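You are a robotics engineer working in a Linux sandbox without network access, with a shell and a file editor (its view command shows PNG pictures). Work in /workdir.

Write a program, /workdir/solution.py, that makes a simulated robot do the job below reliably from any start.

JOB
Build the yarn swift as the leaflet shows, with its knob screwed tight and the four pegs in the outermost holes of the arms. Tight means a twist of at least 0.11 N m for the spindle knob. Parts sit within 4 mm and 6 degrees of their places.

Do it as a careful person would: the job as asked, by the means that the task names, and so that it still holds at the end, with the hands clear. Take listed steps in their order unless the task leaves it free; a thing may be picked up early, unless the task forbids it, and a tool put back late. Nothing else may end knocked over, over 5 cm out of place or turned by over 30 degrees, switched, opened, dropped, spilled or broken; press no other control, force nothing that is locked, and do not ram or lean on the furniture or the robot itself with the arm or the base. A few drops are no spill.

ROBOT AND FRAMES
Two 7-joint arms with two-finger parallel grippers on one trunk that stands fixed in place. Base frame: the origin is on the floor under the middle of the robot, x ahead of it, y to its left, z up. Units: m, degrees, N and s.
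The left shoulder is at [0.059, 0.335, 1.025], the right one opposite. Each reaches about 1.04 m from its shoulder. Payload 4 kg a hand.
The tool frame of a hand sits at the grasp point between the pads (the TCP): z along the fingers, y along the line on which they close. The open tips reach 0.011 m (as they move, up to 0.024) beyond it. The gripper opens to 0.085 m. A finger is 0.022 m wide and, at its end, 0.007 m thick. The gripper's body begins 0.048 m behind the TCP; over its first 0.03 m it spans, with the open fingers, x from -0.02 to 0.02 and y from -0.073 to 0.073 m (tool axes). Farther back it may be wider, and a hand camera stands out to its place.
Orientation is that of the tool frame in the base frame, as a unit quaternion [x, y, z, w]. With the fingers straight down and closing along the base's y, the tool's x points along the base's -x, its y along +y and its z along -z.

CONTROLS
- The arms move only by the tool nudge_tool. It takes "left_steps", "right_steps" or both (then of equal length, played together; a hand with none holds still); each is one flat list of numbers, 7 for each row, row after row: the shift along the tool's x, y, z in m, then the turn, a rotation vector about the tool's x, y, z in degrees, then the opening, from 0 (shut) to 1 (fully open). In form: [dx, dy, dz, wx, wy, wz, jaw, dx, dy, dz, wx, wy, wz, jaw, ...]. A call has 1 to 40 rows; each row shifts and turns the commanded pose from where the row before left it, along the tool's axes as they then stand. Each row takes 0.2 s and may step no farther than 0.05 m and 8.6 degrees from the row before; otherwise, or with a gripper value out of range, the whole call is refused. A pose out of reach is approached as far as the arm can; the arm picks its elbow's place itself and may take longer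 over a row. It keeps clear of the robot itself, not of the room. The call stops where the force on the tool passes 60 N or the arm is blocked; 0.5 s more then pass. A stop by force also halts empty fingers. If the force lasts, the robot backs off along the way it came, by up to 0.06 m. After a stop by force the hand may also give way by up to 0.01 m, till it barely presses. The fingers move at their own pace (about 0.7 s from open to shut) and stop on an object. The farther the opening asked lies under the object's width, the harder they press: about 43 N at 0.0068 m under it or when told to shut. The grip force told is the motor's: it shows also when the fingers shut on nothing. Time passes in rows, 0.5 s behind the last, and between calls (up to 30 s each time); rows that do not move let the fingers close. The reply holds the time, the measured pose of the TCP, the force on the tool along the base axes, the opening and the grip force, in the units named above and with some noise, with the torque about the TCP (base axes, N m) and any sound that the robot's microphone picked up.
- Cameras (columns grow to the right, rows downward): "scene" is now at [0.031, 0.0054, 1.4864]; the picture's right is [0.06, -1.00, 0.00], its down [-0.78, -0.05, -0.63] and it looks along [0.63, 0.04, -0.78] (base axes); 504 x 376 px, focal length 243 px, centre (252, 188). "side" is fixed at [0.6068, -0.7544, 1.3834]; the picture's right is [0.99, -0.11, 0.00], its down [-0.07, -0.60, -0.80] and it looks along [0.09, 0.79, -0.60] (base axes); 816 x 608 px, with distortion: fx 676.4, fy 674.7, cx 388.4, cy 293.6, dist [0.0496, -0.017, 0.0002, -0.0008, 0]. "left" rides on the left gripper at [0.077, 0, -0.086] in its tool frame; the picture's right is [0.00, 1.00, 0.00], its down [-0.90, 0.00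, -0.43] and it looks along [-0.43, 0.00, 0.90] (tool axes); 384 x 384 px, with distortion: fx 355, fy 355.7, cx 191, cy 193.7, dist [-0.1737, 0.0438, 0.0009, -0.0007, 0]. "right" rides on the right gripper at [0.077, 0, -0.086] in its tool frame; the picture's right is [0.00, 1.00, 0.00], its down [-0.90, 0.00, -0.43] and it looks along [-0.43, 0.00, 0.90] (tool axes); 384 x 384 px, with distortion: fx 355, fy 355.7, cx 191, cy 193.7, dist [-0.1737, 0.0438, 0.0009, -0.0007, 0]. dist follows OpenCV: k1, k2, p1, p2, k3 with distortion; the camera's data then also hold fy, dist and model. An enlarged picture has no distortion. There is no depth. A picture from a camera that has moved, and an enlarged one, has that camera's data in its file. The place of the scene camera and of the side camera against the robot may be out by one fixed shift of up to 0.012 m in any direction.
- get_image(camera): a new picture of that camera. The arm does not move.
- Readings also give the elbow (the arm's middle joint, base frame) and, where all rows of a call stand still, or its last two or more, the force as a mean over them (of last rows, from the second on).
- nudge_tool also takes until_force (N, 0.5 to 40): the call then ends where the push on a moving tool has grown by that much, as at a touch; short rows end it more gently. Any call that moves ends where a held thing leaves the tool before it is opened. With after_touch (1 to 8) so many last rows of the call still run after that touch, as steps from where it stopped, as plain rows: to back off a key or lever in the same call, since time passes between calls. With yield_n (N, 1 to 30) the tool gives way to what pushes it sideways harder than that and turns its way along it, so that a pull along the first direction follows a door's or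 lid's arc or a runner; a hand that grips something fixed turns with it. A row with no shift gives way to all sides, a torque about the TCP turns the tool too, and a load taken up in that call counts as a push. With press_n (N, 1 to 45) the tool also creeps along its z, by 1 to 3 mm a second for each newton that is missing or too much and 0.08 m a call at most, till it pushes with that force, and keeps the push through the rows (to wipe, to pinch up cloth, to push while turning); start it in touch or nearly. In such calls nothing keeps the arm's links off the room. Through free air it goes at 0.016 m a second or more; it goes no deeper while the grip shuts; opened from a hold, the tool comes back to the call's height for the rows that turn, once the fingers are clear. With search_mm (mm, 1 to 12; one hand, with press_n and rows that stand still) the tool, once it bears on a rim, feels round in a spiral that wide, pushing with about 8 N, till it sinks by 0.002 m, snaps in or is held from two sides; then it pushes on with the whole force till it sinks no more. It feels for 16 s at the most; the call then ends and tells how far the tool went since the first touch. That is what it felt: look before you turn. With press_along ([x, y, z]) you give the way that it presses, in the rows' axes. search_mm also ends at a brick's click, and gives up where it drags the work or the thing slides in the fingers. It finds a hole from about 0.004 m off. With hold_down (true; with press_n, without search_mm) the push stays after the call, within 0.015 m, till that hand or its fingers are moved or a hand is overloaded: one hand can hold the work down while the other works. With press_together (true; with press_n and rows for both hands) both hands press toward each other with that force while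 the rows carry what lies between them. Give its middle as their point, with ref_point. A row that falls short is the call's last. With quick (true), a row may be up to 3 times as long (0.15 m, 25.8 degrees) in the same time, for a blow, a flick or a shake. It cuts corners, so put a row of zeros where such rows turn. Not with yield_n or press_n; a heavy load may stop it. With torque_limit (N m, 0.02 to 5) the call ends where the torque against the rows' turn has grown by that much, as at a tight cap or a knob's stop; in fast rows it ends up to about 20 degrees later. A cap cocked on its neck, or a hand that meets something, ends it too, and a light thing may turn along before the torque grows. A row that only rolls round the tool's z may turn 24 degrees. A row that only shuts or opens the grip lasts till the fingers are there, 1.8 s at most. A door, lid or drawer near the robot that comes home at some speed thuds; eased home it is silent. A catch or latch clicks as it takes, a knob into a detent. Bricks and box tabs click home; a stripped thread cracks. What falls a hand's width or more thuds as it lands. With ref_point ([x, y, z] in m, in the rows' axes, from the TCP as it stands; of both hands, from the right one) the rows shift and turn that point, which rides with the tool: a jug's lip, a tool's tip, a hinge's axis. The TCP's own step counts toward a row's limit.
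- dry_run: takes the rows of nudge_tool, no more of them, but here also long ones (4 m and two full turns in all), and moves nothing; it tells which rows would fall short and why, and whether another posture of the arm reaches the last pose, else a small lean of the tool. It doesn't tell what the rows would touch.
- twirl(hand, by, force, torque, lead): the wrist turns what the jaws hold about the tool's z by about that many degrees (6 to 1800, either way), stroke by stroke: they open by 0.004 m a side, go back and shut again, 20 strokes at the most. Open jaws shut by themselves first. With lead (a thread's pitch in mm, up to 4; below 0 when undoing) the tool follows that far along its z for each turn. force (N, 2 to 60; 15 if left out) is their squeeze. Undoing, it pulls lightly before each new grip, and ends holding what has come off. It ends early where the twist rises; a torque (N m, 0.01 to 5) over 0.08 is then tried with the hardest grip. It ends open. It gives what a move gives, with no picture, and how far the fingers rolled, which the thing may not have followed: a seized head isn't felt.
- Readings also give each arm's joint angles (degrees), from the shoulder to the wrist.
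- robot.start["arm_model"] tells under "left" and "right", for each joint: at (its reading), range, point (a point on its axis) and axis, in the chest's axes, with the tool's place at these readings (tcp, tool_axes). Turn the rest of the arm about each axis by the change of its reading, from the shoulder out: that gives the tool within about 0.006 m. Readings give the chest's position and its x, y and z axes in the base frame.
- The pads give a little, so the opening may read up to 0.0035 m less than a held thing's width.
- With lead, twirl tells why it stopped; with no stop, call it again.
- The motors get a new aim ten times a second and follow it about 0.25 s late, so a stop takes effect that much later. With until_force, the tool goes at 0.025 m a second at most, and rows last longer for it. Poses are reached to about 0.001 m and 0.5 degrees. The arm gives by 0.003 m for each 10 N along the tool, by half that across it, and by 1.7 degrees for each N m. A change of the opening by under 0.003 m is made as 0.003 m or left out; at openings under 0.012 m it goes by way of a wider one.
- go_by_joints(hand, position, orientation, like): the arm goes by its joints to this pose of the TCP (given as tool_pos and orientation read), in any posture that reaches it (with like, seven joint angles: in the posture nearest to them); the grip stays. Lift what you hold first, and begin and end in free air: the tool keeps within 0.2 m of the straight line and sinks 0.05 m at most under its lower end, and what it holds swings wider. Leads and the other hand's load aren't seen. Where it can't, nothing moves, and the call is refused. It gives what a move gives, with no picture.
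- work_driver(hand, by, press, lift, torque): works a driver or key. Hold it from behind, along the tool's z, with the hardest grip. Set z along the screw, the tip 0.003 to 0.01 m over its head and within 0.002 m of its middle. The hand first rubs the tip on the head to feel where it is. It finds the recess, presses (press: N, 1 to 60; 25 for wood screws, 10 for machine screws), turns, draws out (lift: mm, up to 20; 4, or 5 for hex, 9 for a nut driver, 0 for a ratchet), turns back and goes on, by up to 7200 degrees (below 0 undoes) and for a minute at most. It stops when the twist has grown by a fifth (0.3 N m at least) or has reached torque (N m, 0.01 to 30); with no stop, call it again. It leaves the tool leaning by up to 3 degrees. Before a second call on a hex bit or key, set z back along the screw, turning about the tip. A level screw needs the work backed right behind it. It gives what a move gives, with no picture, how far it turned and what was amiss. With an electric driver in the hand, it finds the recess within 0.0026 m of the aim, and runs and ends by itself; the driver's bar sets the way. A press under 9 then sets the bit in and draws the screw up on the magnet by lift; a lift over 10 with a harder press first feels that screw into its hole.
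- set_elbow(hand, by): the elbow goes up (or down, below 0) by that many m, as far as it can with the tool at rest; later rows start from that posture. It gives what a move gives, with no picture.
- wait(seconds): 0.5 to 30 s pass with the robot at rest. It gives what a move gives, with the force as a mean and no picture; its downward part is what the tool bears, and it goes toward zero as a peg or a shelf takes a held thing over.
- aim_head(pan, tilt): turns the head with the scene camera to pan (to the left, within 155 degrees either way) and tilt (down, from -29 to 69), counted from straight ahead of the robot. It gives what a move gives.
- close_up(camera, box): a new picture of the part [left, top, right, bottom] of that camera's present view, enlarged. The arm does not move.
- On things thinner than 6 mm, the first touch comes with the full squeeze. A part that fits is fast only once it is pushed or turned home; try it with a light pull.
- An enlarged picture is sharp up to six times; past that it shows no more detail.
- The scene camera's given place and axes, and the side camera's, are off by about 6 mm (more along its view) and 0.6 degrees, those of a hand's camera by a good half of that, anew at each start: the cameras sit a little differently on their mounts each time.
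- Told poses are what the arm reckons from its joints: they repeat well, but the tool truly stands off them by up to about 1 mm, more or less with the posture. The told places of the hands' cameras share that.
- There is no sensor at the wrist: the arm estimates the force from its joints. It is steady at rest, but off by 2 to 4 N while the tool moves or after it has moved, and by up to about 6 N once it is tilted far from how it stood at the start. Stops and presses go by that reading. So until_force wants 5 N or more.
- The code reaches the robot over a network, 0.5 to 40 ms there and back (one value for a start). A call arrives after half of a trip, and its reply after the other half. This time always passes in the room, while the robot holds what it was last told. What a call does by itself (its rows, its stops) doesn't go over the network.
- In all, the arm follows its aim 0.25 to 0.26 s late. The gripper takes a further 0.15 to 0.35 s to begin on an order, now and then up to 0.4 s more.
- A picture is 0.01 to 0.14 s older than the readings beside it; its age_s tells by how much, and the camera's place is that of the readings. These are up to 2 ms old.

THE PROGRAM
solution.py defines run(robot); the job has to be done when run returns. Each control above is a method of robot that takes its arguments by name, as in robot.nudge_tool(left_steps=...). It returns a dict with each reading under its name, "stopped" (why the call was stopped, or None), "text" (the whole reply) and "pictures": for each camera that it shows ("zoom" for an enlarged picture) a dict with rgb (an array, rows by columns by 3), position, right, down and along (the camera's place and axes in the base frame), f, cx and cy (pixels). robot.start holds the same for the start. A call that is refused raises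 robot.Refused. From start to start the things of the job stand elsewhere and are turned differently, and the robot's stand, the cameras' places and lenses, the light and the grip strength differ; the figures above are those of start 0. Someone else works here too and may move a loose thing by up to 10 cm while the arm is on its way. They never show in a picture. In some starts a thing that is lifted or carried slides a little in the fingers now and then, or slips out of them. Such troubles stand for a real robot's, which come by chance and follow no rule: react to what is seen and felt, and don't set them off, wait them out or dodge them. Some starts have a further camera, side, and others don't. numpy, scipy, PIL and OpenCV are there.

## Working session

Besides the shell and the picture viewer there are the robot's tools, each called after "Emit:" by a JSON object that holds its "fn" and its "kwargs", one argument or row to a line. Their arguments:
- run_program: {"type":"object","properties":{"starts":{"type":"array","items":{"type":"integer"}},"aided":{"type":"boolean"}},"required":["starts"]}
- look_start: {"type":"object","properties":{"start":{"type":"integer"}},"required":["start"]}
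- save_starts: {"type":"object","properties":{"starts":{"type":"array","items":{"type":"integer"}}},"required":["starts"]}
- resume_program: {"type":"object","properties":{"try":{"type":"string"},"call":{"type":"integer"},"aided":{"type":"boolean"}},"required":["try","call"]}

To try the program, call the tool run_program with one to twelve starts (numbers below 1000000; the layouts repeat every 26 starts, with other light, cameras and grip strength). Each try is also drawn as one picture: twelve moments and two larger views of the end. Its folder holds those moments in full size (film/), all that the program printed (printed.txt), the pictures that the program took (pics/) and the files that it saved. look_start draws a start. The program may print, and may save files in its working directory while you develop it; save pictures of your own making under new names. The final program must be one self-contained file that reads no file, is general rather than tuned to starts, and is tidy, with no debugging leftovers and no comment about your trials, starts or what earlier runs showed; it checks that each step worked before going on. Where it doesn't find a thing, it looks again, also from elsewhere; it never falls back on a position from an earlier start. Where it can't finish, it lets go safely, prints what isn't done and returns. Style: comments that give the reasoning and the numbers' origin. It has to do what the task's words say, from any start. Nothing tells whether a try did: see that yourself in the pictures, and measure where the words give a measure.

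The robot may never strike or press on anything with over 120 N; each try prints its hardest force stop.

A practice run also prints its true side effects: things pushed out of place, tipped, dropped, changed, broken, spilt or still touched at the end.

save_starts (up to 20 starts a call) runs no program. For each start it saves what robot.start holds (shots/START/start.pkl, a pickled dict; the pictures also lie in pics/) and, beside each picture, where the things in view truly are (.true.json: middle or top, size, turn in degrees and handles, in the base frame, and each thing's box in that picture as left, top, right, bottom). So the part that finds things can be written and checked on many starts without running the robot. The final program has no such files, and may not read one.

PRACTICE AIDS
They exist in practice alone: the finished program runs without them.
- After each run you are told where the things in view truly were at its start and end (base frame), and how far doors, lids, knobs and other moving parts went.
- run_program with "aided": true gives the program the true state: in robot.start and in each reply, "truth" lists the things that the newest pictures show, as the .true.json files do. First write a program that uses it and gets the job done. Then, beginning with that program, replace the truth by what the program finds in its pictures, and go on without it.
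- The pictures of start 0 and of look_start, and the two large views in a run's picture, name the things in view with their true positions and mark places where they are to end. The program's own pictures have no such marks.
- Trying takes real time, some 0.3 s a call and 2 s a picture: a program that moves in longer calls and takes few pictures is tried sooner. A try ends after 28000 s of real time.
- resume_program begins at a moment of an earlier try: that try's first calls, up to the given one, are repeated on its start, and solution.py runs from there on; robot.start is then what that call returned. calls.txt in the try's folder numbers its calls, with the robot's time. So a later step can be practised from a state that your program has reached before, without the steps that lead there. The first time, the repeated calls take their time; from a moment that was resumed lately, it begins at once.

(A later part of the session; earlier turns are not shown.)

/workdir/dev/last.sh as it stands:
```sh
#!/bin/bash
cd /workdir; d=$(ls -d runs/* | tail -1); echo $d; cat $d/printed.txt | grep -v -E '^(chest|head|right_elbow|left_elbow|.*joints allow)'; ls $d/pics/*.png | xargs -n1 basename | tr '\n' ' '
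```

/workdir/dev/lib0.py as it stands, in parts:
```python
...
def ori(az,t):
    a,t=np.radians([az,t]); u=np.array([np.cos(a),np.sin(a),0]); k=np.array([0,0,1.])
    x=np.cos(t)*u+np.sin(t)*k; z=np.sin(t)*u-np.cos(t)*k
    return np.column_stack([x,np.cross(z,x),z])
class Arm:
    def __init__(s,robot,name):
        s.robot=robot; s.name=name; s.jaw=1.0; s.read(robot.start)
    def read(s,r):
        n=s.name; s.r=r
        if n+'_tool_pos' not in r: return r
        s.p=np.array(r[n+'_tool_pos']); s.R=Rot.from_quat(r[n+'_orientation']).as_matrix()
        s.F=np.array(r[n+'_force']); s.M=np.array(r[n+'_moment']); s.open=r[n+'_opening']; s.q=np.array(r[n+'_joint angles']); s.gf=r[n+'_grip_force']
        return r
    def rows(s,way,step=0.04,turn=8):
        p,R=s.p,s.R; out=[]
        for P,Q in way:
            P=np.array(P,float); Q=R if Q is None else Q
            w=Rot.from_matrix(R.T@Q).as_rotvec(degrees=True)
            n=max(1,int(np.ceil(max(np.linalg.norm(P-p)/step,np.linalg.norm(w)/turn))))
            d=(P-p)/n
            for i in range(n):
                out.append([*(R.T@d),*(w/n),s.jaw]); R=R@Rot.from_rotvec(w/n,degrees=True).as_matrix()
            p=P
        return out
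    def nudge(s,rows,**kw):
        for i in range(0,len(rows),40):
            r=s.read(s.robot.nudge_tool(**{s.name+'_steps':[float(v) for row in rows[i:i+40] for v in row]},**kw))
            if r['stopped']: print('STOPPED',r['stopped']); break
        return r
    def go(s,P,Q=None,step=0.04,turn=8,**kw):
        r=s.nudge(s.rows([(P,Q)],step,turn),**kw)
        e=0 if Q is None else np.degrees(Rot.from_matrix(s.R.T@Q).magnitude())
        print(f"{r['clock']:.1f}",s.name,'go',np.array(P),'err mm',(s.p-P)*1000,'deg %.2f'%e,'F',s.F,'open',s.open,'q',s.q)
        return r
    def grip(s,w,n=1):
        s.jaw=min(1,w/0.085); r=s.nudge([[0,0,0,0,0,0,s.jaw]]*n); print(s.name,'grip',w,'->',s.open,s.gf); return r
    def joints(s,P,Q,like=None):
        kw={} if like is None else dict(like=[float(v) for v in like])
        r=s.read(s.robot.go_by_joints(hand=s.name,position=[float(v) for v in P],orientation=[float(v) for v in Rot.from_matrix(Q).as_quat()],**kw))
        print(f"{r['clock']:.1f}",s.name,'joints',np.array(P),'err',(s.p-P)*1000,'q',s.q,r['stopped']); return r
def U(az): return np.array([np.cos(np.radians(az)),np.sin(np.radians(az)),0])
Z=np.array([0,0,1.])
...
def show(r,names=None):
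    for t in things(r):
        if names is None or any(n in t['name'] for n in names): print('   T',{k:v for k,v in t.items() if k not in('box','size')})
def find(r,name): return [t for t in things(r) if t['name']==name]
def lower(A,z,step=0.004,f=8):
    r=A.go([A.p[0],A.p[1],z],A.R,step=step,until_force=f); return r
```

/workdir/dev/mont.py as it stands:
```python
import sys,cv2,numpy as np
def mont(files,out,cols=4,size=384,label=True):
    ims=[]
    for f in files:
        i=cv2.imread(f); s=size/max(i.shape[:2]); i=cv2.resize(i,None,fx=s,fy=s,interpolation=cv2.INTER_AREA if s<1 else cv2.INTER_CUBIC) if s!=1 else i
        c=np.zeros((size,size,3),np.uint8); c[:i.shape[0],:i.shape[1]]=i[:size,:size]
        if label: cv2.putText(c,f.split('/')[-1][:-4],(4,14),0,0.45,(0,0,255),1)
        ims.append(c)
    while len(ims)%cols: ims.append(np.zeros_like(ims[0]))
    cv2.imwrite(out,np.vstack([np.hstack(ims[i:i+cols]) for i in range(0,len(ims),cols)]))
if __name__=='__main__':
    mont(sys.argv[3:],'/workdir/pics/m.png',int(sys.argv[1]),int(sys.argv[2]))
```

View /workdir/pics/m.png

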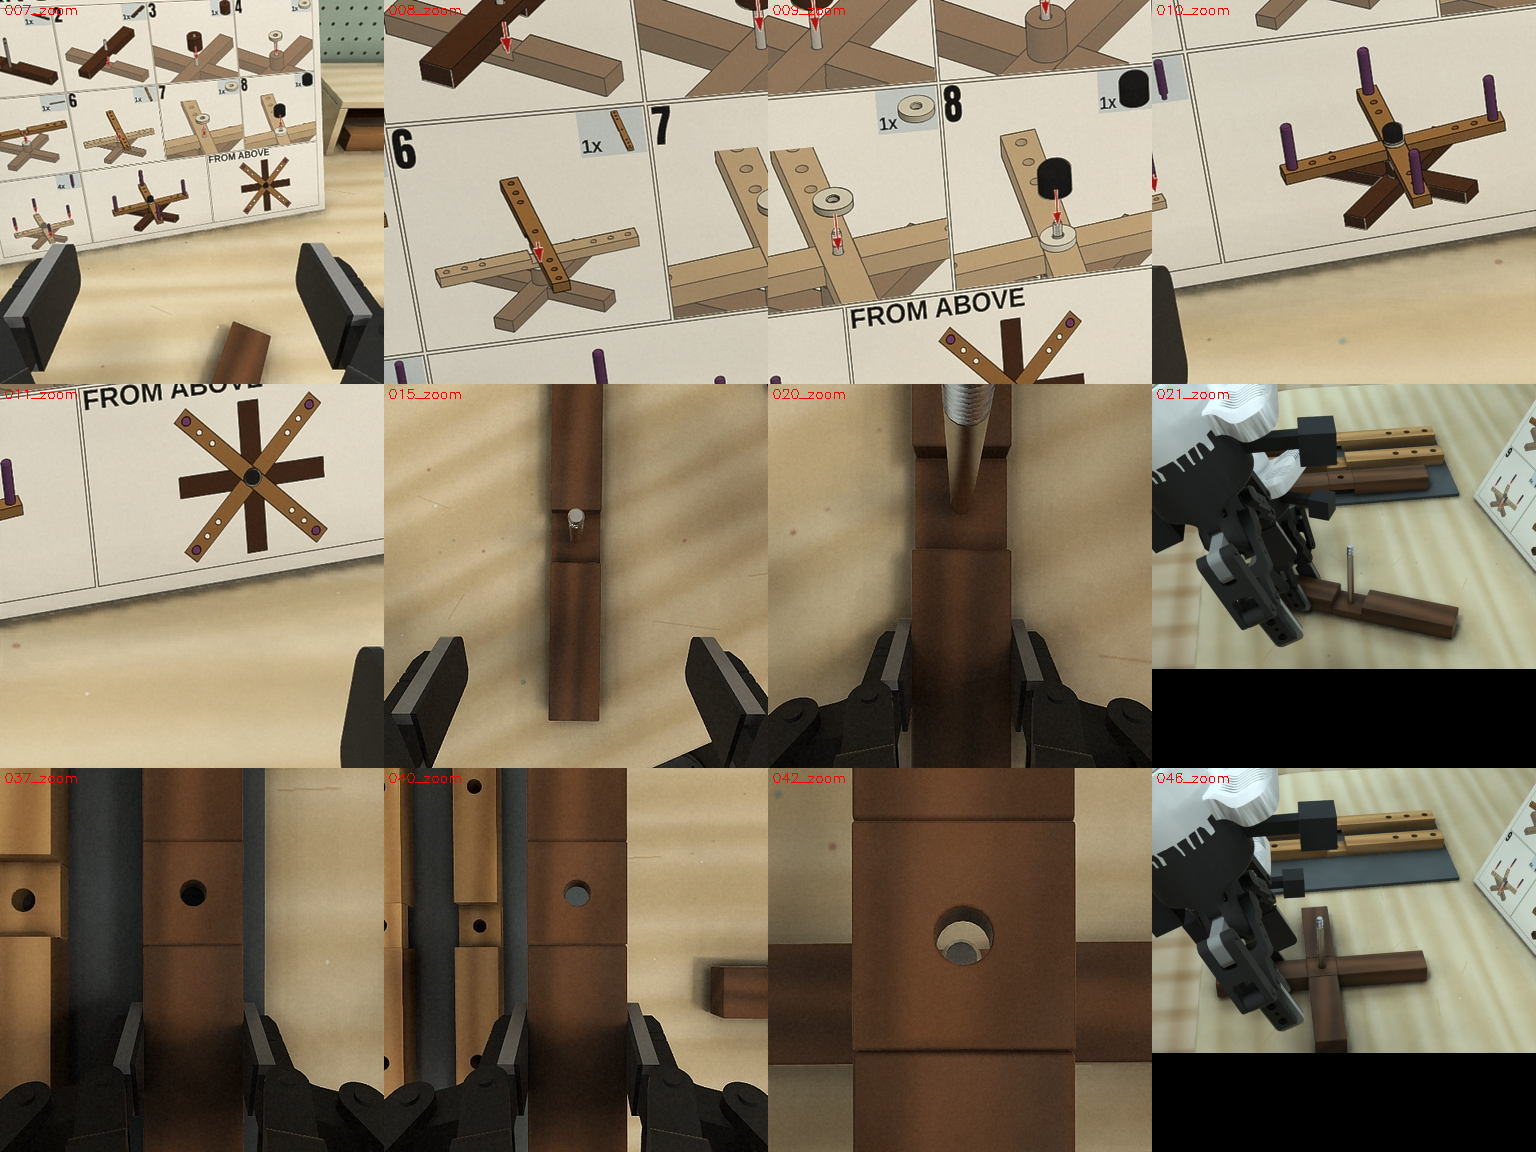

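View /workdir/runs/005_start0/pics/046_zoom.png

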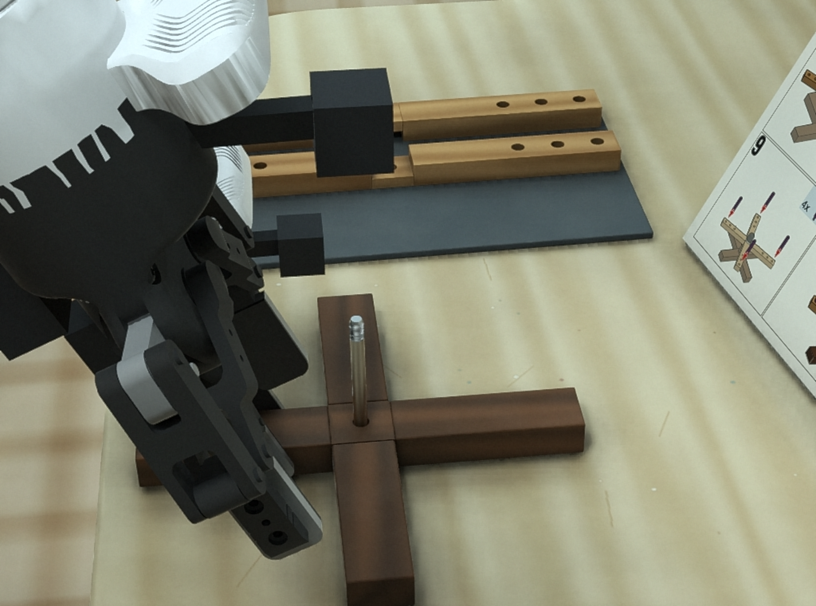

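```bash
cd /workdir; python3 - <<'E'
s=open('dev/lib0.py').read()
s=s.replace("s.jaw=1.0; s.read(robot.start)","s.read(robot.start); s.jaw=min(1,s.open/0.085) if s.gf<5 else 0; s.cp,s.cR=s.p,s.R")
s=s.replace("p,R=s.p,s.R; out=[]","p,R=s.cp,s.cR; out=[]")
s=s.replace("            if r['stopped']: print('STOPPED',r['stopped']); break\n","""            for row in rows[i:i+40]:
                s.cp=s.cp+s.cR@np.array(row[:3]); s.cR=s.cR@Rot.from_rotvec(row[3:6],degrees=True).as_matrix()
            if r['stopped']: print('STOPPED',r['stopped']); s.cp,s.cR=s.p,s.R; break
""")
s=s.replace("""r['stopped']); return r
""","""r['stopped']); s.cp,s.cR=np.array(P),Q; return r
""")
s=s.replace("r=A.go([A.p[0],A.p[1],z],A.R,step=step,until_force=f)","r=A.go([A.cp[0],A.cp[1],z],A.cR,step=step,until_force=f)")
s+='''
def reach(w): return 0.024-0.0572+np.sqrt(0.0572**2-(w/2-0.006)**2)
def low(w,t): return reach(w)*np.cos(np.radians(t))+0.011*abs(np.sin(np.radians(t)))
def snap(robot,cam,box=(0,0,384,384)): return robot.close_up(camera=cam,box=list(box))
SB=[250,150,520,400]
def txt(r): print('   >>',[l for l in r['text'].split('\\n') if not l.startswith(('left_','right_','chest','head','clock','left joints','right joints'))])
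'''
open('dev/lib0.py','w').write(s)
E
cat > dev/e3.py <<'E'
def run(robot):
    L,R=Arm(robot,'left'),Arm(robot,'right')
    L.go([0.6,0.3,1.0],ori(0,25))
    r=robot.get_image(camera='side'); r0=r
    C=np.array(find(r,'spindle foot')[0]['centre']); C[2]=0
    def ring(t,w,below,seat,az2=20):
        c=np.array(t['centre']); b=t['foot_top_z'][0]
        g=c-0.004*U(0); g[2]=b-below+low(w,25)
        R.go(g+0.13*Z,ori(0,25)); R.grip(w+0.02); snap(robot,'right')
        R.go(g+0.03*Z); snap(robot,'right')
        R.go(g,step=0.01); R.grip(0); snap(robot,'right'); R.go(g+0.14*Z,step=0.02); r=snap(robot,'right'); show(r,[t['name']])
        h=C-0.004*U(az2); h[2]=g[2]-b+0.848
        R.go(h+0.03*Z,ori(az2,25));R.go(h); snap(robot,'right',(100,180,284,364))
        r=lower(R,g[2]-b+seat); txt(r); r=snap(robot,'side',SB); show(r,[t['name'],'foot']); R.grip(w+0.015); R.go(R.cp+0.13*Z); r=snap(robot,'right'); show(r,[t['name'],'foot'])
        R.go([0.6,-0.3,0.95],ori(0,25))
    ring(find(r0,'spindle spacer')[0],0.034,-0.008,0.762)
    ring(find(r0,'nylon washer')[0],0.032,0.003,0.798)
    for t,az2 in zip(sorted(find(r0,'swift arm'),key=lambda t:t['tilt']),(-45,45)):
        az=t['yaw']; c=np.array(t['centre']); c[2]=0.746+0.002+low(0.03,25)
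        g=c-0.055*U(az)
        L.go(g+0.12*Z,ori(az,25)); L.grip(0.05); snap(robot,'left')
        L.go(g,step=0.02); L.grip(0); snap(robot,'left')
        L.go(g+0.13*Z,step=0.02); r=snap(robot,'left'); show(r,['swift arm'])
        h=C-0.055*U(az2); h[2]=g[2]-0.746+0.848
        L.go(h+0.02*Z,ori(az2,25)); L.go(h); r=snap(robot,'left',[100,40,284,224]); 
        r=lower(L,g[2]-0.746+0.797); txt(r); r=snap(robot,'side',SB); show(r,['swift arm','foot'])
        L.grip(0.05); L.go(L.cp+0.12*Z); r=snap(robot,'left'); show(r,['swift arm','foot'])
    L.go([0.6,0.3,1.0],ori(0,25))
    ring(find(r0,'nylon washer')[1],0.032,0.003,0.822)
    t=find(r0,'spindle knob')[0]; g=np.array(t['centre']); g[2]=0.746+0.006+reach(0.03)
    R.go(g+0.1*Z,ori(0,0)); snap(robot,'right'); R.go(g,step=0.02); R.grip(0); snap(robot,'right'); R.go(g+0.13*Z); snap(robot,'right')
    h=C.copy(); h[2]=g[2]-0.746+0.845
    R.go(h+0.02*Z,ori(0,0)); R.go(h); snap(robot,'right'); r=lower(R,h[2]-0.025,step=0.002,f=6); txt(r); r=snap(robot,'side',SB); show(r,['knob','foot'])
E
cat dev/lib0.py dev/e3.py > solution.py
```

```text
(no output)
```

Emit:
{"fn": "resume_program", "kwargs": {
  "try": "005_start0",
  "call": 40,
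  "aided": true
}}

```text
start 0: the program ran to its end; ended at 174 s after 104 calls; force stops 0; side effects: ys knob is still touched; picture: runs/006_start0/film.png
truly, at the start (base frame, m): spindle foot middle [0.678, -0.037, 0.789], turned 156.0 degrees; cross foot middle [0.69, 0.225, 0.758], turned 1.0 degrees; spindle spacer middle [0.536, -0.324, 0.755], turned 141.0 degrees; nylon washer middle [0.735, -0.335, 0.757], turned -90.0 degrees; nylon washer middle [0.795, -0.335, 0.757], turned -90.0 degrees; swift arm middle [0.688, 0.293, 0.755], turned 1.0 degrees; swift arm middle [0.687, 0.359, 0.755], turned 1.0 degrees; yarn peg middle [0.615, -0.255, 0.792], turned -90.0 degrees; yarn peg middle [0.672, -0.255, 0.792], turned -90.0 degrees; yarn peg middle [0.729, -0.255, 0.792], turned -90.0 degrees; yarn peg middle [0.786, -0.255, 0.792], turned -90.0 degrees; spindle knob middle [0.672, -0.335, 0.757], turned 0.0 degrees; arm board middle [0.688, 0.293, 0.743], turned -89.0 degrees; peg board middle [0.7, -0.295, 0.751], turned -90.0 degrees
truly, at the end (base frame, m): spindle foot middle [0.644, -0.009, 0.789], turned 90.0 degrees; cross foot middle [0.644, -0.009, 0.752], turned 0.0 degrees; spindle spacer middle [0.644, -0.009, 0.779], turned 158.0 degrees; nylon washer middle [0.644, -0.009, 0.797], turned -55.0 degrees; nylon washer middle [0.644, -0.01, 0.828], turned -68.0 degrees; swift arm middle [0.643, -0.01, 0.809], turned -45.0 degrees; swift arm middle [0.643, -0.009, 0.815], turned 45.0 degrees; yarn peg middle [0.615, -0.255, 0.792], turned -90.0 degrees; yarn peg middle [0.672, -0.255, 0.792], turned -90.0 degrees; yarn peg middle [0.729, -0.255, 0.792], turned -90.0 degrees; yarn peg middle [0.786, -0.255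, 0.792], turned -90.0 degrees; spindle knob middle [0.643, -0.009, 0.844], turned 0.0 degrees; arm board middle [0.688, 0.293, 0.743], turned -89.0 degrees; peg board middle [0.7, -0.295, 0.751], turned -90.0 degrees; swift leaflet middle [1.023, 0.003, 0.873], turned -78.0 degrees
aw': -70.0, 'tilt': 1, 'foot_top_z': [0.836, 0.843]}
right grip 0.047 -> 0.0477 0.1
159.9 right go [ 0.6403 -0.0104  0.9902] err mm [-0.9 -0.8  0.3] deg 0.00 F [-0.1  0.9 -0.7] open 0.0477 q [ 33.7  34.2   4.6  74.7   3.2  47.  -12.3]
   T {'name': 'spindle foot', 'centre': [0.644, -0.009, 0.789], 'yaw': 90.0, 'tilt': 0, 'foot_top_z': [0.74, 0.838]}
   T {'name': 'cross foot', 'centre': [0.644, -0.009, 0.752], 'yaw': 0.0, 'tilt': 0, 'foot_top_z': [0.74, 0.764]}
   T {'name': 'nylon washer', 'centre': [0.644, -0.009, 0.797], 'yaw': -55.0, 'tilt': 0, 'foot_top_z': [0.794, 0.8]}
   T {'name': 'nylon washer', 'centre': [0.645, -0.009, 0.827], 'yaw': -73.0, 'tilt': 9, 'foot_top_z': [0.821, 0.834]}
162.0 right go [ 0.6  -0.3   0.95] err mm [ 0.2  0.1 -0.7] deg 0.47 F [0.5 1.1 0.5] open 0.0477 q [  8.4  21.6   6.3 104.8  -2.9  28.4  -0.8]
163.4 right go [ 0.672  -0.335   0.8753] err mm [ 1.      0.3    -1.0875] deg 0.47 F [ 0.9  1.  -0.4] open 0.0477 q [ 1.7 49.5  5.5 61.8 -5.  69.   3.7]
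165.1 right go [ 0.672  -0.335   0.7753] err mm [ 0.9     1.1    -1.3875] deg 0.00 F [-0.2  0.6 -1.7] open 0.0477 q [ 1.6 56.4  4.9 67.3 -5.4 56.5  4.1]
right grip 0 -> 0.0301 42.6
167.8 right go [ 0.672  -0.335   0.9053] err mm [ 0.1     0.1    -1.0875] deg 0.00 F [ 0.3  0.1 -2. ] open 0.0301 q [ 1.5 47.7  5.2 59.7 -4.5 72.8  3.3]
170.1 right go [ 0.644  -0.009   0.8943] err mm [-0.7     0.2    -0.7875] deg 0.11 F [ 0.2  0.  -2.3] open 0.0301 q [ 30.5  57.5   5.6  41.2  -4.7  81.5 -26.8]
171.0 right go [ 0.644  -0.009   0.8743] err mm [-1.1     0.4    -0.1875] deg 0.00 F [ 0.4  1.  -1.7] open 0.0301 q [ 30.4  58.    5.3  43.8  -4.8  78.3 -26.4]
STOPPED stopped in row 11 (right hand): the force on the tool changed by as much as was asked; the commanded pose now lies on the row's line, as far along as the tool got
173.8 right go [ 0.644  -0.009   0.8493] err mm [ 0.2    -0.2    11.3125] deg 0.36 F [1.4 1.2 0. ] open 0.0301 q [ 30.3  58.7   5.2  44.7  -4.8  76.6 -26.3]
   >> ["stopped in row 11 (right hand): the force on the tool changed by as much as was asked; the commanded pose now lies on the row's line, as far along as the tool got"]
   T {'name': 'spindle foot', 'centre': [0.644, -0.009, 0.789], 'yaw': 90.0, 'tilt': 0, 'foot_top_z': [0.74, 0.838]}
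   T {'name': 'cross foot', 'centre': [0.644, -0.009, 0.752], 'yaw': 0.0, 'tilt': 0, 'foot_top_z': [0.74, 0.764]}
   T {'name': 'spindle knob', 'centre': [0.643, -0.009, 0.844], 'yaw': 0.0, 'tilt': 0, 'foot_top_z': [0.833, 0.855]}
```

```bash
/workdir/dev/last.sh | cut -c1-170
```

```text
runs/006_start0
61.4 left go [0.6 0.3 1. ] err mm [-0.6  0.7  1.3] deg 0.29 F [ 1.2 -0.9  1.1] open 0.0601 q [ 5.9 17.8  2.8 99.4  0.7 37.6 -3.9]
63.5 right go [ 0.532  -0.324   0.9034] err mm [0.6    0.2    0.9674] deg 0.27 F [ 0.1  1.9 -0.2] open 0.0853 q [  1.2  18.9   0.7 120.4  -1.   15.6   0.5]
right grip 0.054000000000000006 -> 0.0542 0.1
66.0 right go [ 0.532  -0.324   0.8034] err mm [0.3    0.1    0.8674] deg 0.00 F [0.1 1.  0.7] open 0.0542 q [  0.4  32.9  -0.2 126.2  -1.2  -4.2   0.8]
67.2 right go [ 0.532  -0.324   0.7734] err mm [0.2    0.3    0.2674] deg 0.00 F [ 0.1  0.1 -1. ] open 0.0542 q [  0.3  37.8  -0.4 126.9  -1.1  -9.8   0.8]
right grip 0 -> 0.0335 42.7
70.4 right go [ 0.532  -0.324   0.9134] err mm [0.1    0.1    1.3674] deg 0.00 F [ 0.2  1.  -1.6] open 0.0335 q [  1.2  17.6   0.8 119.6  -0.9  17.7   0.5]
   T {'name': 'spindle spacer', 'centre': [0.536, -0.324, 0.896], 'yaw': 140.0, 'tilt': 0, 'foot_top_z': [0.88, 0.911]}
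73.5 right go [ 0.6402 -0.0104  0.9114] err mm [-0.1412 -1.0319  1.1674] deg 0.36 F [ 0.8  0.8 -0.3] open 0.0335 q [ 32.3  38.5   2.5  82.3   5.3  34.6 -14.8]
75.0 right go [ 0.6402 -0.0104  0.8814] err mm [-0.1412 -0.0319  1.3674] deg 0.00 F [ 0.4  0.7 -0.9] open 0.0335 q [ 32.6  40.8   2.9  84.2   5.5  30.5 -15.3]
80.0 right go [ 0.6402 -0.0104  0.7954] err mm [-0.8412 -0.5319  2.7674] deg 0.44 F [1.4 2.1 1.1] open 0.0332 q [ 33.5  48.2   4.2  88.2   5.8  19.  -16.8]
   >> []
   T {'name': 'spindle foot', 'centre': [0.644, -0.009, 0.789], 'yaw': 90.0, 'tilt': 0, 'foot_top_z': [0.74, 0.838]}
   T {'name': 'cross foot', 'centre': [0.644, -0.009, 0.752], 'yaw': 0.0, 'tilt': 0, 'foot_top_z': [0.74, 0.764]}
   T {'name': 'spindle spacer', 'centre': [0.643, -0.009, 0.779], 'yaw': 159.0, 'tilt': 0, 'foot_top_z': [0.764, 0.794]}
right grip 0.049 -> 0.0493 0.1
83.4 right go [ 0.6402 -0.0104  0.9254] err mm [-1.8412  0.1681  0.7674] deg 0.00 F [-1.2  1.6 -0.3] open 0.0493 q [ 32.4  37.5   2.3  81.4   5.4  36.6 -14.4]
   T {'name': 'spindle foot', 'centre': [0.644, -0.009, 0.789], 'yaw': 90.0, 'tilt': 0, 'foot_top_z': [0.74, 0.838]}
   T {'name': 'cross foot', 'centre': [0.644, -0.009, 0.752], 'yaw': 0.0, 'tilt': 0, 'foot_top_z': [0.74, 0.764]}
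   T {'name': 'spindle spacer', 'centre': [0.643, -0.009, 0.779], 'yaw': 158.0, 'tilt': 0, 'foot_top_z': [0.764, 0.794]}
85.5 right go [ 0.6  -0.3   0.95] err mm [-2.6 -0.8  1.1] deg 0.42 F [ 0.4  1.7 -1.7] open 0.0493 q [  6.5  21.3   3.7 104.9  -0.5  28.8  -3.1]
87.6 right go [ 0.731  -0.335   0.9066] err mm [-2.3    -0.4     2.2982] deg 0.18 F [ 0.4  2.4 -1.1] open 0.0493 q [ 0.1 39.4  1.6 81.3 -2.8 34.3  2.7]
right grip 0.052000000000000005 -> 0.0521 0.1
91.0 right go [ 0.731  -0.335   0.8066] err mm [-1.8    -1.4     1.3982] deg 0.00 F [ 0.4  1.3 -1.4] open 0.0521 q [-0.4 47.9  0.8 86.2 -3.1 21.   3.4]
92.1 right go [ 0.731  -0.335   0.7766] err mm [-1.9    -0.4     1.4982] deg 0.00 F [-0.2  1.  -1.3] open 0.0521 q [-0.5 50.8  0.6 86.8 -3.2 17.4  3.4]
right grip 0 -> 0.0319 43.1
96.1 right go [ 0.731  -0.335   0.9166] err mm [-2.5    -0.8     2.5982] deg 0.00 F [ 0.5  1.2 -1.6] open 0.0319 q [ 0.  38.7  1.5 80.6 -2.6 35.8  2.6]
   T {'name': 'nylon washer', 'centre': [0.735, -0.335, 0.898], 'yaw': -90.0, 'tilt': 0, 'foot_top_z': [0.895, 0.901]}
   T {'name': 'nylon washer', 'centre': [0.795, -0.335, 0.757], 'yaw': -90.0, 'tilt': 0, 'foot_top_z': [0.754, 0.76]}
98.5 right go [ 0.6402 -0.0104  0.9006] err mm [-1.2412 -1.0319  1.5982] deg 0.28 F [0.  0.7 0.3] open 0.0319 q [ 32.9  39.1   3.5  83.4   4.1  32.8 -13.7]
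99.4 right go [ 0.6402 -0.0104  0.8706] err mm [-1.3412 -0.3319  1.6982] deg 0.00 F [0.  0.9 0.1] open 0.0319 q [ 32.9  41.4   3.6  85.3   4.1  28.6 -14. ]
STOPPED stopped in row 6 (right hand): the force on the tool changed by as much as was asked; the commanded pose now lies on the row's line, as far along as the tool got
101.1 right go [ 0.6402 -0.0104  0.8206] err mm [-0.6412 -0.8319 40.5982] deg 0.34 F [-0.2  2.1  0.3] open 0.0319 q [ 32.9  42.4   3.7  85.8   4.1  27.1 -14.1]
   >> ["stopped in row 6 (right hand): the force on the tool changed by as much as was asked; the commanded pose now lies on the row's line, as far along as the tool got"
   T {'name': 'spindle foot', 'centre': [0.644, -0.009, 0.789], 'yaw': 90.0, 'tilt': 0, 'foot_top_z': [0.74, 0.838]}
   T {'name': 'cross foot', 'centre': [0.644, -0.009, 0.752], 'yaw': 0.0, 'tilt': 0, 'foot_top_z': [0.74, 0.764]}
   T {'name': 'nylon washer', 'centre': [0.645, -0.009, 0.84], 'yaw': -70.0, 'tilt': 1, 'foot_top_z': [0.837, 0.843]}
   T {'name': 'nylon washer', 'centre': [0.795, -0.335, 0.757], 'yaw': -90.0, 'tilt': 0, 'foot_top_z': [0.754, 0.76]}
right grip 0.047 -> 0.0477 0.0
103.6 right go [ 0.6396 -0.0112  0.9912] err mm [-1.3  1.3 -0.7] deg 0.00 F [ 0.4  1.7 -1.1] open 0.0477 q [ 32.5  33.9   2.8  75.2   3.7  46.4 -12.6]
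   T {'name': 'spindle foot', 'centre': [0.644, -0.009, 0.789], 'yaw': 90.0, 'tilt': 0, 'foot_top_z': [0.74, 0.838]}
   T {'name': 'cross foot', 'centre': [0.644, -0.009, 0.752], 'yaw': 0.0, 'tilt': 0, 'foot_top_z': [0.74, 0.764]}
   T {'name': 'nylon washer', 'centre': [0.644, -0.009, 0.797], 'yaw': -55.0, 'tilt': 0, 'foot_top_z': [0.794, 0.8]}
   T {'name': 'nylon washer', 'centre': [0.795, -0.335, 0.757], 'yaw': -90.0, 'tilt': 0, 'foot_top_z': [0.754, 0.76]}
105.7 right go [ 0.6  -0.3   0.95] err mm [-0.9 -0.3  0.7] deg 0.23 F [ 0.8  1.3 -1.6] open 0.0477 q [  8.5  21.5   6.  104.5  -1.1  29.1  -2.7]
106.9 left go [0.633  0.292  0.8938] err mm [-0.3084  0.8599  0.4455] deg 0.09 F [ 0.5 -1.4  0.7] open 0.0601 q [  7.7  30.3   3.9 102.4   1.1  22.5  -6.7]
left grip 0.05 -> 0.0499 0.0
109.7 left go [0.633  0.292  0.7738] err mm [-0.4084  0.7599  0.7455] deg 0.00 F [-1.1  0.1  0.4] open 0.0505 q [  7.5  43.6   3.8 107.3   0.7   4.3  -7.1]
left grip 0 -> 0.0301 42.6
113.0 left go [0.633  0.292  0.9038] err mm [-0.7084  0.8599  0.4455] deg 0.00 F [-0.6 -0.5 -1.1] open 0.0301 q [  7.7  29.4   4.  101.6   1.   24.4  -6.5]
   T {'name': 'swift arm', 'centre': [0.688, 0.293, 0.884], 'yaw': 1.0, 'tilt': 0, 'foot_top_z': [0.875, 0.893]}
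   T {'name': 'swift arm', 'centre': [0.687, 0.359, 0.755], 'yaw': 1.0, 'tilt': 180, 'foot_top_z': [0.746, 0.764]}
115.0 left go [0.6051 0.0299 0.8958] err mm [-0.9091  0.7091  0.5455] deg 0.10 F [-0.6  0.6  0. ] open 0.0301 q [ 13.4  37.3 -17.8  90.8   5.4  29.5  15.4]
115.8 left go [0.6051 0.0299 0.8758] err mm [-1.3091  0.3091  0.9455] deg 0.00 F [-0.3 -0.3  0.9] open 0.0301 q [ 13.8  38.9 -17.3  92.2   5.8  26.5  15.2]
118.9 left go [0.6051 0.0299 0.8248] err mm [-0.8091  0.5091  3.4455] deg 0.60 F [-0.3  0.8  4.6] open 0.0301 q [ 14.2  43.3 -16.3  94.9   6.7  18.9  15.4]
   >> []
   T {'name': 'spindle foot', 'centre': [0.644, -0.009, 0.789], 'yaw': 90.0, 'tilt': 0, 'foot_top_z': [0.74, 0.838]}
   T {'name': 'cross foot', 'centre': [0.644, -0.009, 0.752], 'yaw': 0.0, 'tilt': 0, 'foot_top_z': [0.74, 0.764]}
   T {'name': 'swift arm', 'centre': [0.644, -0.01, 0.809], 'yaw': -45.0, 'tilt': 1, 'foot_top_z': [0.798, 0.82]}
   T {'name': 'swift arm', 'centre': [0.687, 0.359, 0.755], 'yaw': 1.0, 'tilt': 180, 'foot_top_z': [0.746, 0.764]}
left grip 0.05 -> 0.0499 0.0
121.6 left go [0.6051 0.0299 0.9448] err mm [-2.0091  1.0091 -0.2545] deg 0.00 F [-1.1  0.8  0.5] open 0.0499 q [ 12.7  33.6 -19.   87.5   4.6  36.4  15.5]
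   T {'name': 'spindle foot', 'centre': [0.644, -0.009, 0.789], 'yaw': 90.0, 'tilt': 0, 'foot_top_z': [0.74, 0.838]}
   T {'name': 'cross foot', 'centre': [0.644, -0.009, 0.752], 'yaw': 0.0, 'tilt': 0, 'foot_top_z': [0.74, 0.764]}
   T {'name': 'swift arm', 'centre': [0.644, -0.01, 0.809], 'yaw': -45.0, 'tilt': 0, 'foot_top_z': [0.8, 0.818]}
   T {'name': 'swift arm', 'centre': [0.687, 0.359, 0.755], 'yaw': 1.0, 'tilt': 180, 'foot_top_z': [0.746, 0.764]}
124.0 left go [0.632  0.358  0.8938] err mm [-0.6084  1.0599 -0.0545] deg 0.38 F [-0.6 -0.8  2.7] open 0.0499 q [ -5.6  30.2  -2.4 102.9  -0.8  21.7   3.4]
left grip 0.05 -> 0.0499 0.0
126.5 left go [0.632  0.358  0.7738] err mm [-1.1084  1.1599 -0.6545] deg 0.00 F [0.8 0.5 0.5] open 0.0499 q [ -5.3  43.7  -2.1 107.9  -0.5   3.3   3.6]
left grip 0 -> 0.0301 43.0
129.7 left go [0.632  0.358  0.9038] err mm [-1.5084  1.3599  0.1455] deg 0.00 F [-0.8 -0.5  0.6] open 0.0301 q [ -5.4  29.2  -2.2 102.3  -0.6  23.5   3.3]
   T {'name': 'swift arm', 'centre': [0.644, -0.01, 0.809], 'yaw': -45.0, 'tilt': 0, 'foot_top_z': [0.8, 0.818]}
   T {'name': 'swift arm', 'centre': [0.686, 0.36, 0.885], 'yaw': 1.0, 'tilt': 180, 'foot_top_z': [0.876, 0.895]}
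132.5 left go [ 0.6051 -0.0479  0.8958] err mm [-2.0091  0.1909 -0.7545] deg 0.26 F [-1.1 -0.2  0.3] open 0.0301 q [ 58.3  57.9  33.8  51.   -3.5  73.4 -83.6]
133.2 left go [ 0.6051 -0.0479  0.8758] err mm [-1.7091  0.3909  0.9455] deg 0.00 F [ 0.  -0.5  0.9] open 0.0301 q [ 58.5  58.8  33.6  52.7  -3.6  70.7 -84.2]
STOPPED stopped in row 11 (left hand): the force on the tool changed by as much as was asked; the commanded pose now lies on the row's line, as far along as the tool got
136.0 left go [ 0.6051 -0.0479  0.8248] err mm [-1.8091  0.3909 18.2455] deg 0.48 F [-0.9 -2.8 -0.4] open 0.0301 q [ 59.   61.2  33.4  54.6  -3.7  67.2 -85.6]
   >> ["stopped in row 11 (left hand): the force on the tool changed by as much as was asked; the commanded pose now lies on the row's line, as far along as the tool got"
   T {'name': 'spindle foot', 'centre': [0.644, -0.009, 0.789], 'yaw': 90.0, 'tilt': 0, 'foot_top_z': [0.74, 0.838]}
   T {'name': 'cross foot', 'centre': [0.644, -0.009, 0.752], 'yaw': 0.0, 'tilt': 0, 'foot_top_z': [0.74, 0.764]}
   T {'name': 'swift arm', 'centre': [0.644, -0.01, 0.809], 'yaw': -45.0, 'tilt': 0, 'foot_top_z': [0.8, 0.818]}
   T {'name': 'swift arm', 'centre': [0.642, -0.009, 0.825], 'yaw': 45.0, 'tilt': 179, 'foot_top_z': [0.814, 0.837]}
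left grip 0.05 -> 0.0499 0.1
139.2 left go [ 0.6033 -0.0475  0.963 ] err mm [-0.2  0.7 -0.8] deg 0.00 F [ 0.4 -0.7  1.6] open 0.0499 q [ 57.1  54.9  33.7  43.9  -2.2  82.3 -81.7]
   T {'name': 'spindle foot', 'centre': [0.644, -0.009, 0.789], 'yaw': 90.0, 'tilt': 0, 'foot_top_z': [0.74, 0.838]}
   T {'name': 'cross foot', 'centre': [0.644, -0.009, 0.752], 'yaw': 0.0, 'tilt': 0, 'foot_top_z': [0.74, 0.764]}
   T {'name': 'swift arm', 'centre': [0.644, -0.01, 0.809], 'yaw': -45.0, 'tilt': 0, 'foot_top_z': [0.8, 0.818]}
   T {'name': 'swift arm', 'centre': [0.643, -0.009, 0.815], 'yaw': 44.0, 'tilt': 171, 'foot_top_z': [0.804, 0.827]}
141.7 left go [0.6 0.3 1. ] err mm [ 1.1  0.3 -2.4] deg 0.59 F [ 0.5 -0.2  1.1] open 0.0499 q [ 5.3 18.5  2.3 99.   0.3 37.8 -3.3]
144.0 right go [ 0.791  -0.335   0.9066] err mm [-1.4     0.9     1.5982] deg 0.23 F [-0.5  1.2 -1.3] open 0.0477 q [ 1.4 47.2  3.7 65.6 -3.9 42.3  2.8]
right grip 0.052000000000000005 -> 0.0527 0.0
146.8 right go [ 0.791  -0.335   0.8066] err mm [-0.7     0.3     1.6982] deg 0.00 F [-0.5  0.7 -0.2] open 0.0527 q [ 1.  54.4  2.9 70.8 -4.3 29.8  3.4]
148.3 right go [ 0.791  -0.335   0.7766] err mm [-1.2    -0.5     0.3982] deg 0.00 F [-1.3  0.7  0.1] open 0.0527 q [ 0.8 57.1  2.6 71.5 -4.4 26.6  3.7]
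right grip 0 -> 0.0319 42.8
152.1 right go [ 0.791  -0.335   0.9166] err mm [-0.9     0.7     0.5982] deg 0.00 F [ 0.8  1.2 -2.4] open 0.0319 q [ 1.3 46.8  3.5 64.6 -3.6 43.8  2.6]
   T {'name': 'nylon washer', 'centre': [0.644, -0.009, 0.797], 'yaw': -55.0, 'tilt': 0, 'foot_top_z': [0.794, 0.8]}
   T {'name': 'nylon washer', 'centre': [0.796, -0.334, 0.897], 'yaw': -90.0, 'tilt': 0, 'foot_top_z': [0.894, 0.9]}
154.5 right go [ 0.6402 -0.0104  0.9006] err mm [-0.0412  0.5681  0.1982] deg 0.67 F [0.7 0.5 0.1] open 0.0319 q [ 34.4  39.6   5.3  82.6   3.3  33.6 -13.6]
155.3 right go [ 0.6402 -0.0104  0.8706] err mm [-0.5412  0.5681  0.1982] deg 0.00 F [-0.2  0.5 -0.5] open 0.0319 q [ 34.3  41.9   5.3  84.5   3.3  29.4 -13.9]
STOPPED stopped in row 6 (right hand): the force on the tool changed by as much as was asked; the commanded pose now lies on the row's line, as far along as the tool got
157.0 right go [ 0.6402 -0.0104  0.8446] err mm [ 0.0588 -0.0319 15.5982] deg 0.57 F [-0.7  0.5  0.2] open 0.0319 q [ 34.2  42.8   5.3  84.9   3.3  28.1 -13.9]
   >> ["stopped in row 6 (right hand): the force on the tool changed by as much as was asked; the commanded pose now lies on the row's line, as far along as the tool got"
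   T {'name': 'spindle foot', 'centre': [0.644, -0.009, 0.789], 'yaw': 90.0, 'tilt': 0, 'foot_top_z': [0.74, 0.838]}
   T {'name': 'cross foot', 'centre': [0.644, -0.009, 0.752], 'yaw': 0.0, 'tilt': 0, 'foot_top_z': [0.74, 0.764]}
   T {'name': 'nylon washer', 'centre': [0.644, -0.009, 0.797], 'yaw': -55.0, 'tilt': 0, 'foot_top_z': [0.794, 0.8]}
   T {'name': 'nylon washer', 'centre': [0.645, -0.009, 0.839], 'yaw': -70.0, 'tilt': 1, 'foot_top_z': [0.836, 0.843]}
right grip 0.047 -> 0.0477 0.1
159.9 right go [ 0.6403 -0.0104  0.9902] err mm [-0.9 -0.8  0.3] deg 0.00 F [-0.1  0.9 -0.7] open 0.0477 q [ 33.7  34.2   4.6  74.7   3.2  47.  -12.3]
   T {'name': 'spindle foot', 'centre': [0.644, -0.009, 0.789], 'yaw': 90.0, 'tilt': 0, 'foot_top_z': [0.74, 0.838]}
   T {'name': 'cross foot', 'centre': [0.644, -0.009, 0.752], 'yaw': 0.0, 'tilt': 0, 'foot_top_z': [0.74, 0.764]}
   T {'name': 'nylon washer', 'centre': [0.644, -0.009, 0.797], 'yaw': -55.0, 'tilt': 0, 'foot_top_z': [0.794, 0.8]}
   T {'name': 'nylon washer', 'centre': [0.645, -0.009, 0.827], 'yaw': -73.0, 'tilt': 9, 'foot_top_z': [0.821, 0.834]}
162.0 right go [ 0.6  -0.3   0.95] err mm [ 0.2  0.1 -0.7] deg 0.47 F [0.5 1.1 0.5] open 0.0477 q [  8.4  21.6   6.3 104.8  -2.9  28.4  -0.8]
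163.4 right go [ 0.672  -0.335   0.8753] err mm [ 1.      0.3    -1.0875] deg 0.47 F [ 0.9  1.  -0.4] open 0.0477 q [ 1.7 49.5  5.5 61.8 -5.  69.   3.7]
165.1 right go [ 0.672  -0.335   0.7753] err mm [ 0.9     1.1    -1.3875] deg 0.00 F [-0.2  0.6 -1.7] open 0.0477 q [ 1.6 56.4  4.9 67.3 -5.4 56.5  4.1]
right grip 0 -> 0.0301 42.6
167.8 right go [ 0.672  -0.335   0.9053] err mm [ 0.1     0.1    -1.0875] deg 0.00 F [ 0.3  0.1 -2. ] open 0.0301 q [ 1.5 47.7  5.2 59.7 -4.5 72.8  3.3]
170.1 right go [ 0.644  -0.009   0.8943] err mm [-0.7     0.2    -0.7875] deg 0.11 F [ 0.2  0.  -2.3] open 0.0301 q [ 30.5  57.5   5.6  41.2  -4.7  81.5 -26.8]
171.0 right go [ 0.644  -0.009   0.8743] err mm [-1.1     0.4    -0.1875] deg 0.00 F [ 0.4  1.  -1.7] open 0.0301 q [ 30.4  58.    5.3  43.8  -4.8  78.3 -26.4]
STOPPED stopped in row 11 (right hand): the force on the tool changed by as much as was asked; the commanded pose now lies on the row's line, as far along as the tool got
173.8 right go [ 0.644  -0.009   0.8493] err mm [ 0.2    -0.2    11.3125] deg 0.36 F [1.4 1.2 0. ] open 0.0301 q [ 30.3  58.7   5.2  44.7  -4.8  76.6 -26.3]
   >> ["stopped in row 11 (right hand): the force on the tool changed by as much as was asked; the commanded pose now lies on the row's line, as far along as the tool got
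   T {'name': 'spindle foot', 'centre': [0.644, -0.009, 0.789], 'yaw': 90.0, 'tilt': 0, 'foot_top_z': [0.74, 0.838]}
   T {'name': 'cross foot', 'centre': [0.644, -0.009, 0.752], 'yaw': 0.0, 'tilt': 0, 'foot_top_z': [0.74, 0.764]}
   T {'name': 'spindle knob', 'centre': [0.643, -0.009, 0.844], 'yaw': 0.0, 'tilt': 0, 'foot_top_z': [0.833, 0.855]}
052_side.png 055_zoom.png 057_zoom.png 061_zoom.png 063_zoom.png 067_zoom.png 070_zoom.png 073_zoom.png 078_zoom.png 081_zoom.png 084_zoom.png 087_zoom.png 090_zoom.png 0
```

```bash
cd /workdir; p=runs/006_start0/pics; ls $p/*.png | xargs -n1 basename | tr '\n' ' '; f=($p/0[5-9]*zoom.png $p/1*zoom.png); python3 dev/mont.py 5 300 ${f[1]} ${f[2]} ${f[4]} ${f[6]} ${f[8]} ${f[9]} ${f[11]} ${f[13]} ${f[16]} ${f[17]} ${f[19]} ${f[23]} ${f[24]} ${f[25]} ${f[-5]} ${f[-4]} ${f[-3]} ${f[-2]} ${f[-1]} ${f[-6]}
```

```text
052_side.png 055_zoom.png 057_zoom.png 061_zoom.png 063_zoom.png 067_zoom.png 070_zoom.png 073_zoom.png 078_zoom.png 081_zoom.png 084_zoom.png 087_zoom.png 090_zoom.png 092_zoom.png 096_zoom.png 101_zoom.png 104_zoom.png 106_zoom.png 110_zoom.png 112_zoom.png 116_zoom.png 119_zoom.png 122_zoom.png 125_zoom.png 128_zoom.png 130_zoom.png 134_zoom.png 139_zoom.png 141_zoom.png 144_zoom.png 146_zoom.png 150_zoom.png 152_zoom.png 155_zoom.png 159_zoom.png 162_zoom.png 164_zoom.png 167_zoom.png 170_zoom.png 
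```

View /workdir/pics/m.png

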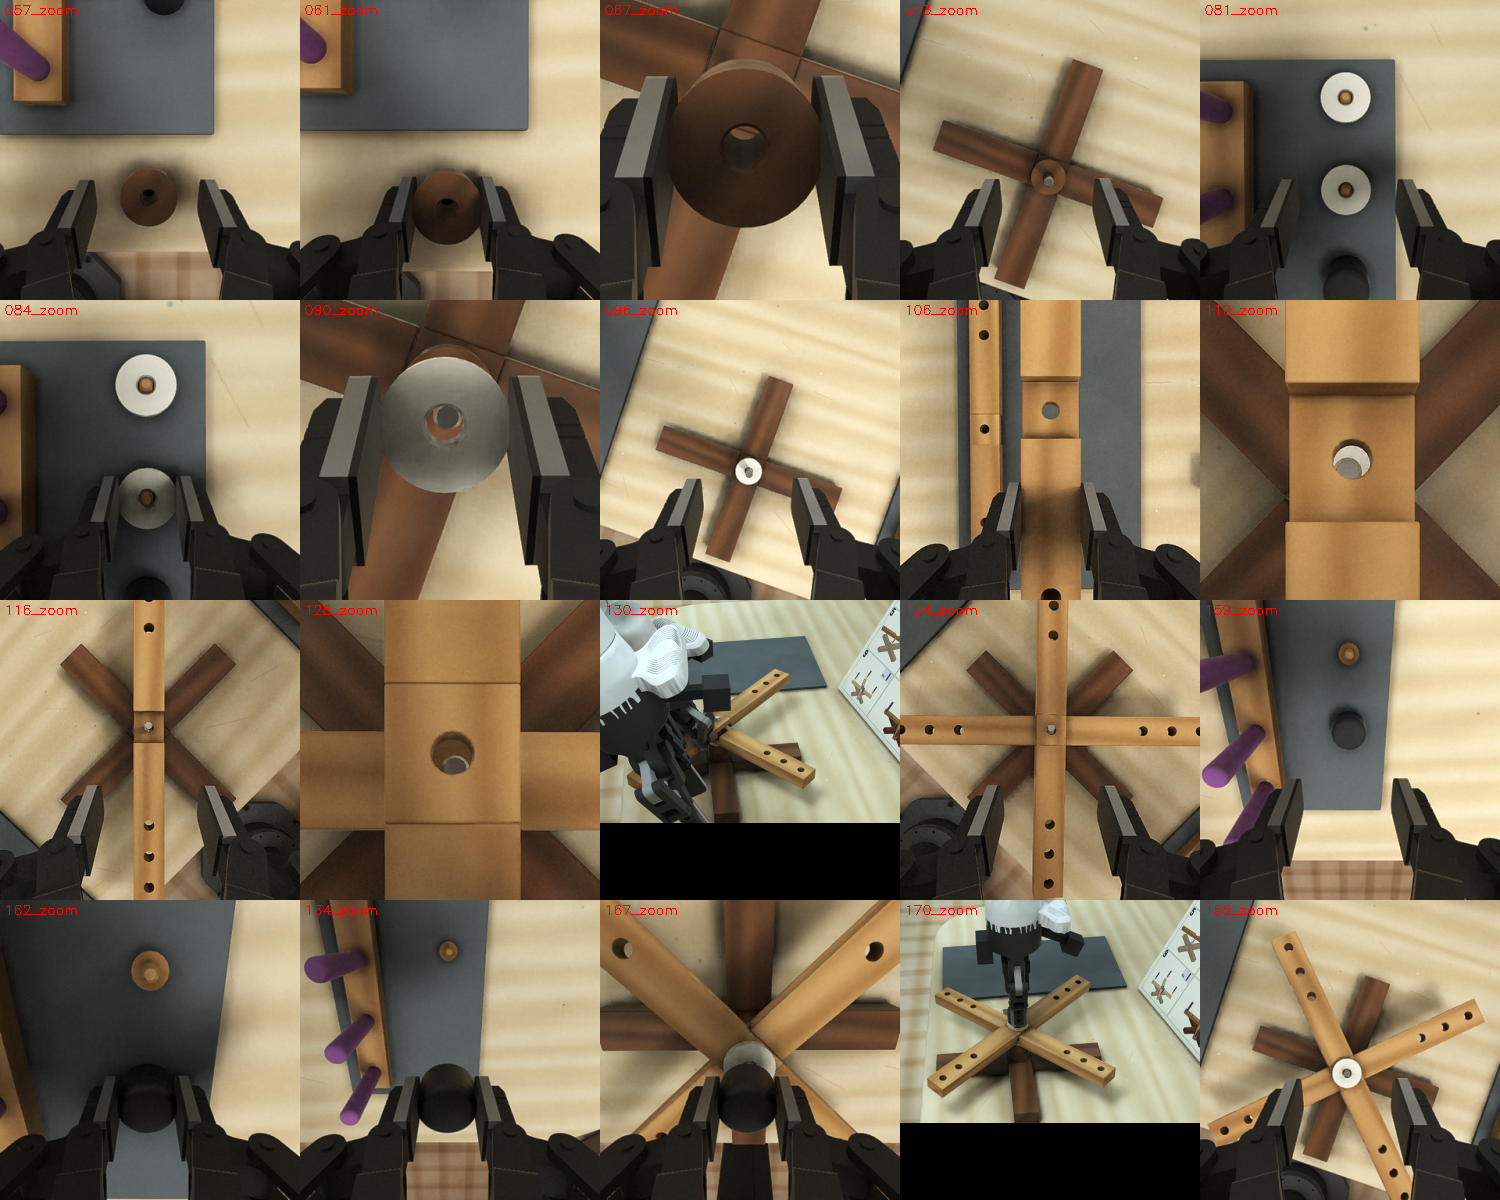

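```bash
cd /workdir; cat > dev/e4.py <<'E'
def run(robot):
    A=Arm(robot,'left'); P=np.array([0.6051,-0.0479,0.93]); Q=ori(45,25)
    def rep(tag):
        print(tag,'%.1f'%A.r['clock'],np.round((A.p-P)*1000,1),np.round(Rot.from_matrix(A.R@Q.T).as_rotvec(degrees=True),2),A.F)
    def raw(d,w=(0,0,0),n=1,**kw):
        A.read(robot.nudge_tool(left_steps=[float(v) for v in [*(A.R.T@np.array(d)/n),*(A.R.T@np.array(w)/n),A.jaw]*n],**kw))
    A.go(P,Q); rep('arrive')
    for i in range(2): A.read(robot.wait(seconds=0.5)); rep('wait')
    for i in range(3): raw([0,0,0]); rep('zero')
    for i in range(4): raw(P-A.p,Rot.from_matrix(Q@A.R.T).as_rotvec(degrees=True)); rep('corr')
    for i in range(4): raw([0.0003,0,0]); rep('+.3x')
    for i in range(4): raw([-0.0003,0,0]); rep('-.3x')
    for i in range(3): raw([0,0.0005,0]); rep('+.5y')
    for i in range(3): raw([0,-0.0005,0]); rep('-.5y')
    for i in range(4): raw([0,0,-0.005],n=2); rep('-5z')
    for i in range(3): raw([0,0,-0.01],n=4,until_force=8); rep('-10z f')
    raw([0,0,0.05],n=2); rep('+50z'); A.read(robot.wait(seconds=1)); rep('wait')
    r=snap(robot,'left'); print(r['pictures']['zoom']['position'],A.p+A.R@[0.077,0,-0.086], A.R.T@(r['pictures']['zoom']['position']-A.p),[A.R.T@r['pictures']['zoom'][k] for k in('right','down','along')])
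    print(A.r['left_orientation'])
    r=robot.dry_run(left_steps=[0,0,0.3,0,0,0,1.0]); print(r['text'],r.keys())
    r=robot.dry_run(left_steps=[0,0,0.01,0,0,0,1.0]); print(r['text'])
    r=robot.dry_run(left_steps=[0,0,0.01,0,0,0,1.0,0,0,0,0,0,-170,1.0,0,0,0.01,0,0,0,1.0]); print(r['text'])
E
cat dev/lib0.py dev/e4.py > solution.py; sed -i 's/; ls \$d.*$//' dev/last.sh;  grep -n . runs/006_start0/calls.txt | sed -n '118,128p'
```

```text
118:118 146.8 s close_up
119:119 148.3 s nudge_tool
120:120 150.2 s nudge_tool
121:121 150.2 s close_up
122:122 152.1 s nudge_tool
123:123 152.1 s close_up
124:124 154.5 s nudge_tool
125:125 155.3 s nudge_tool
126:126 155.3 s close_up
127:127 157.0 s nudge_tool
128:128 157.0 s close_up
```

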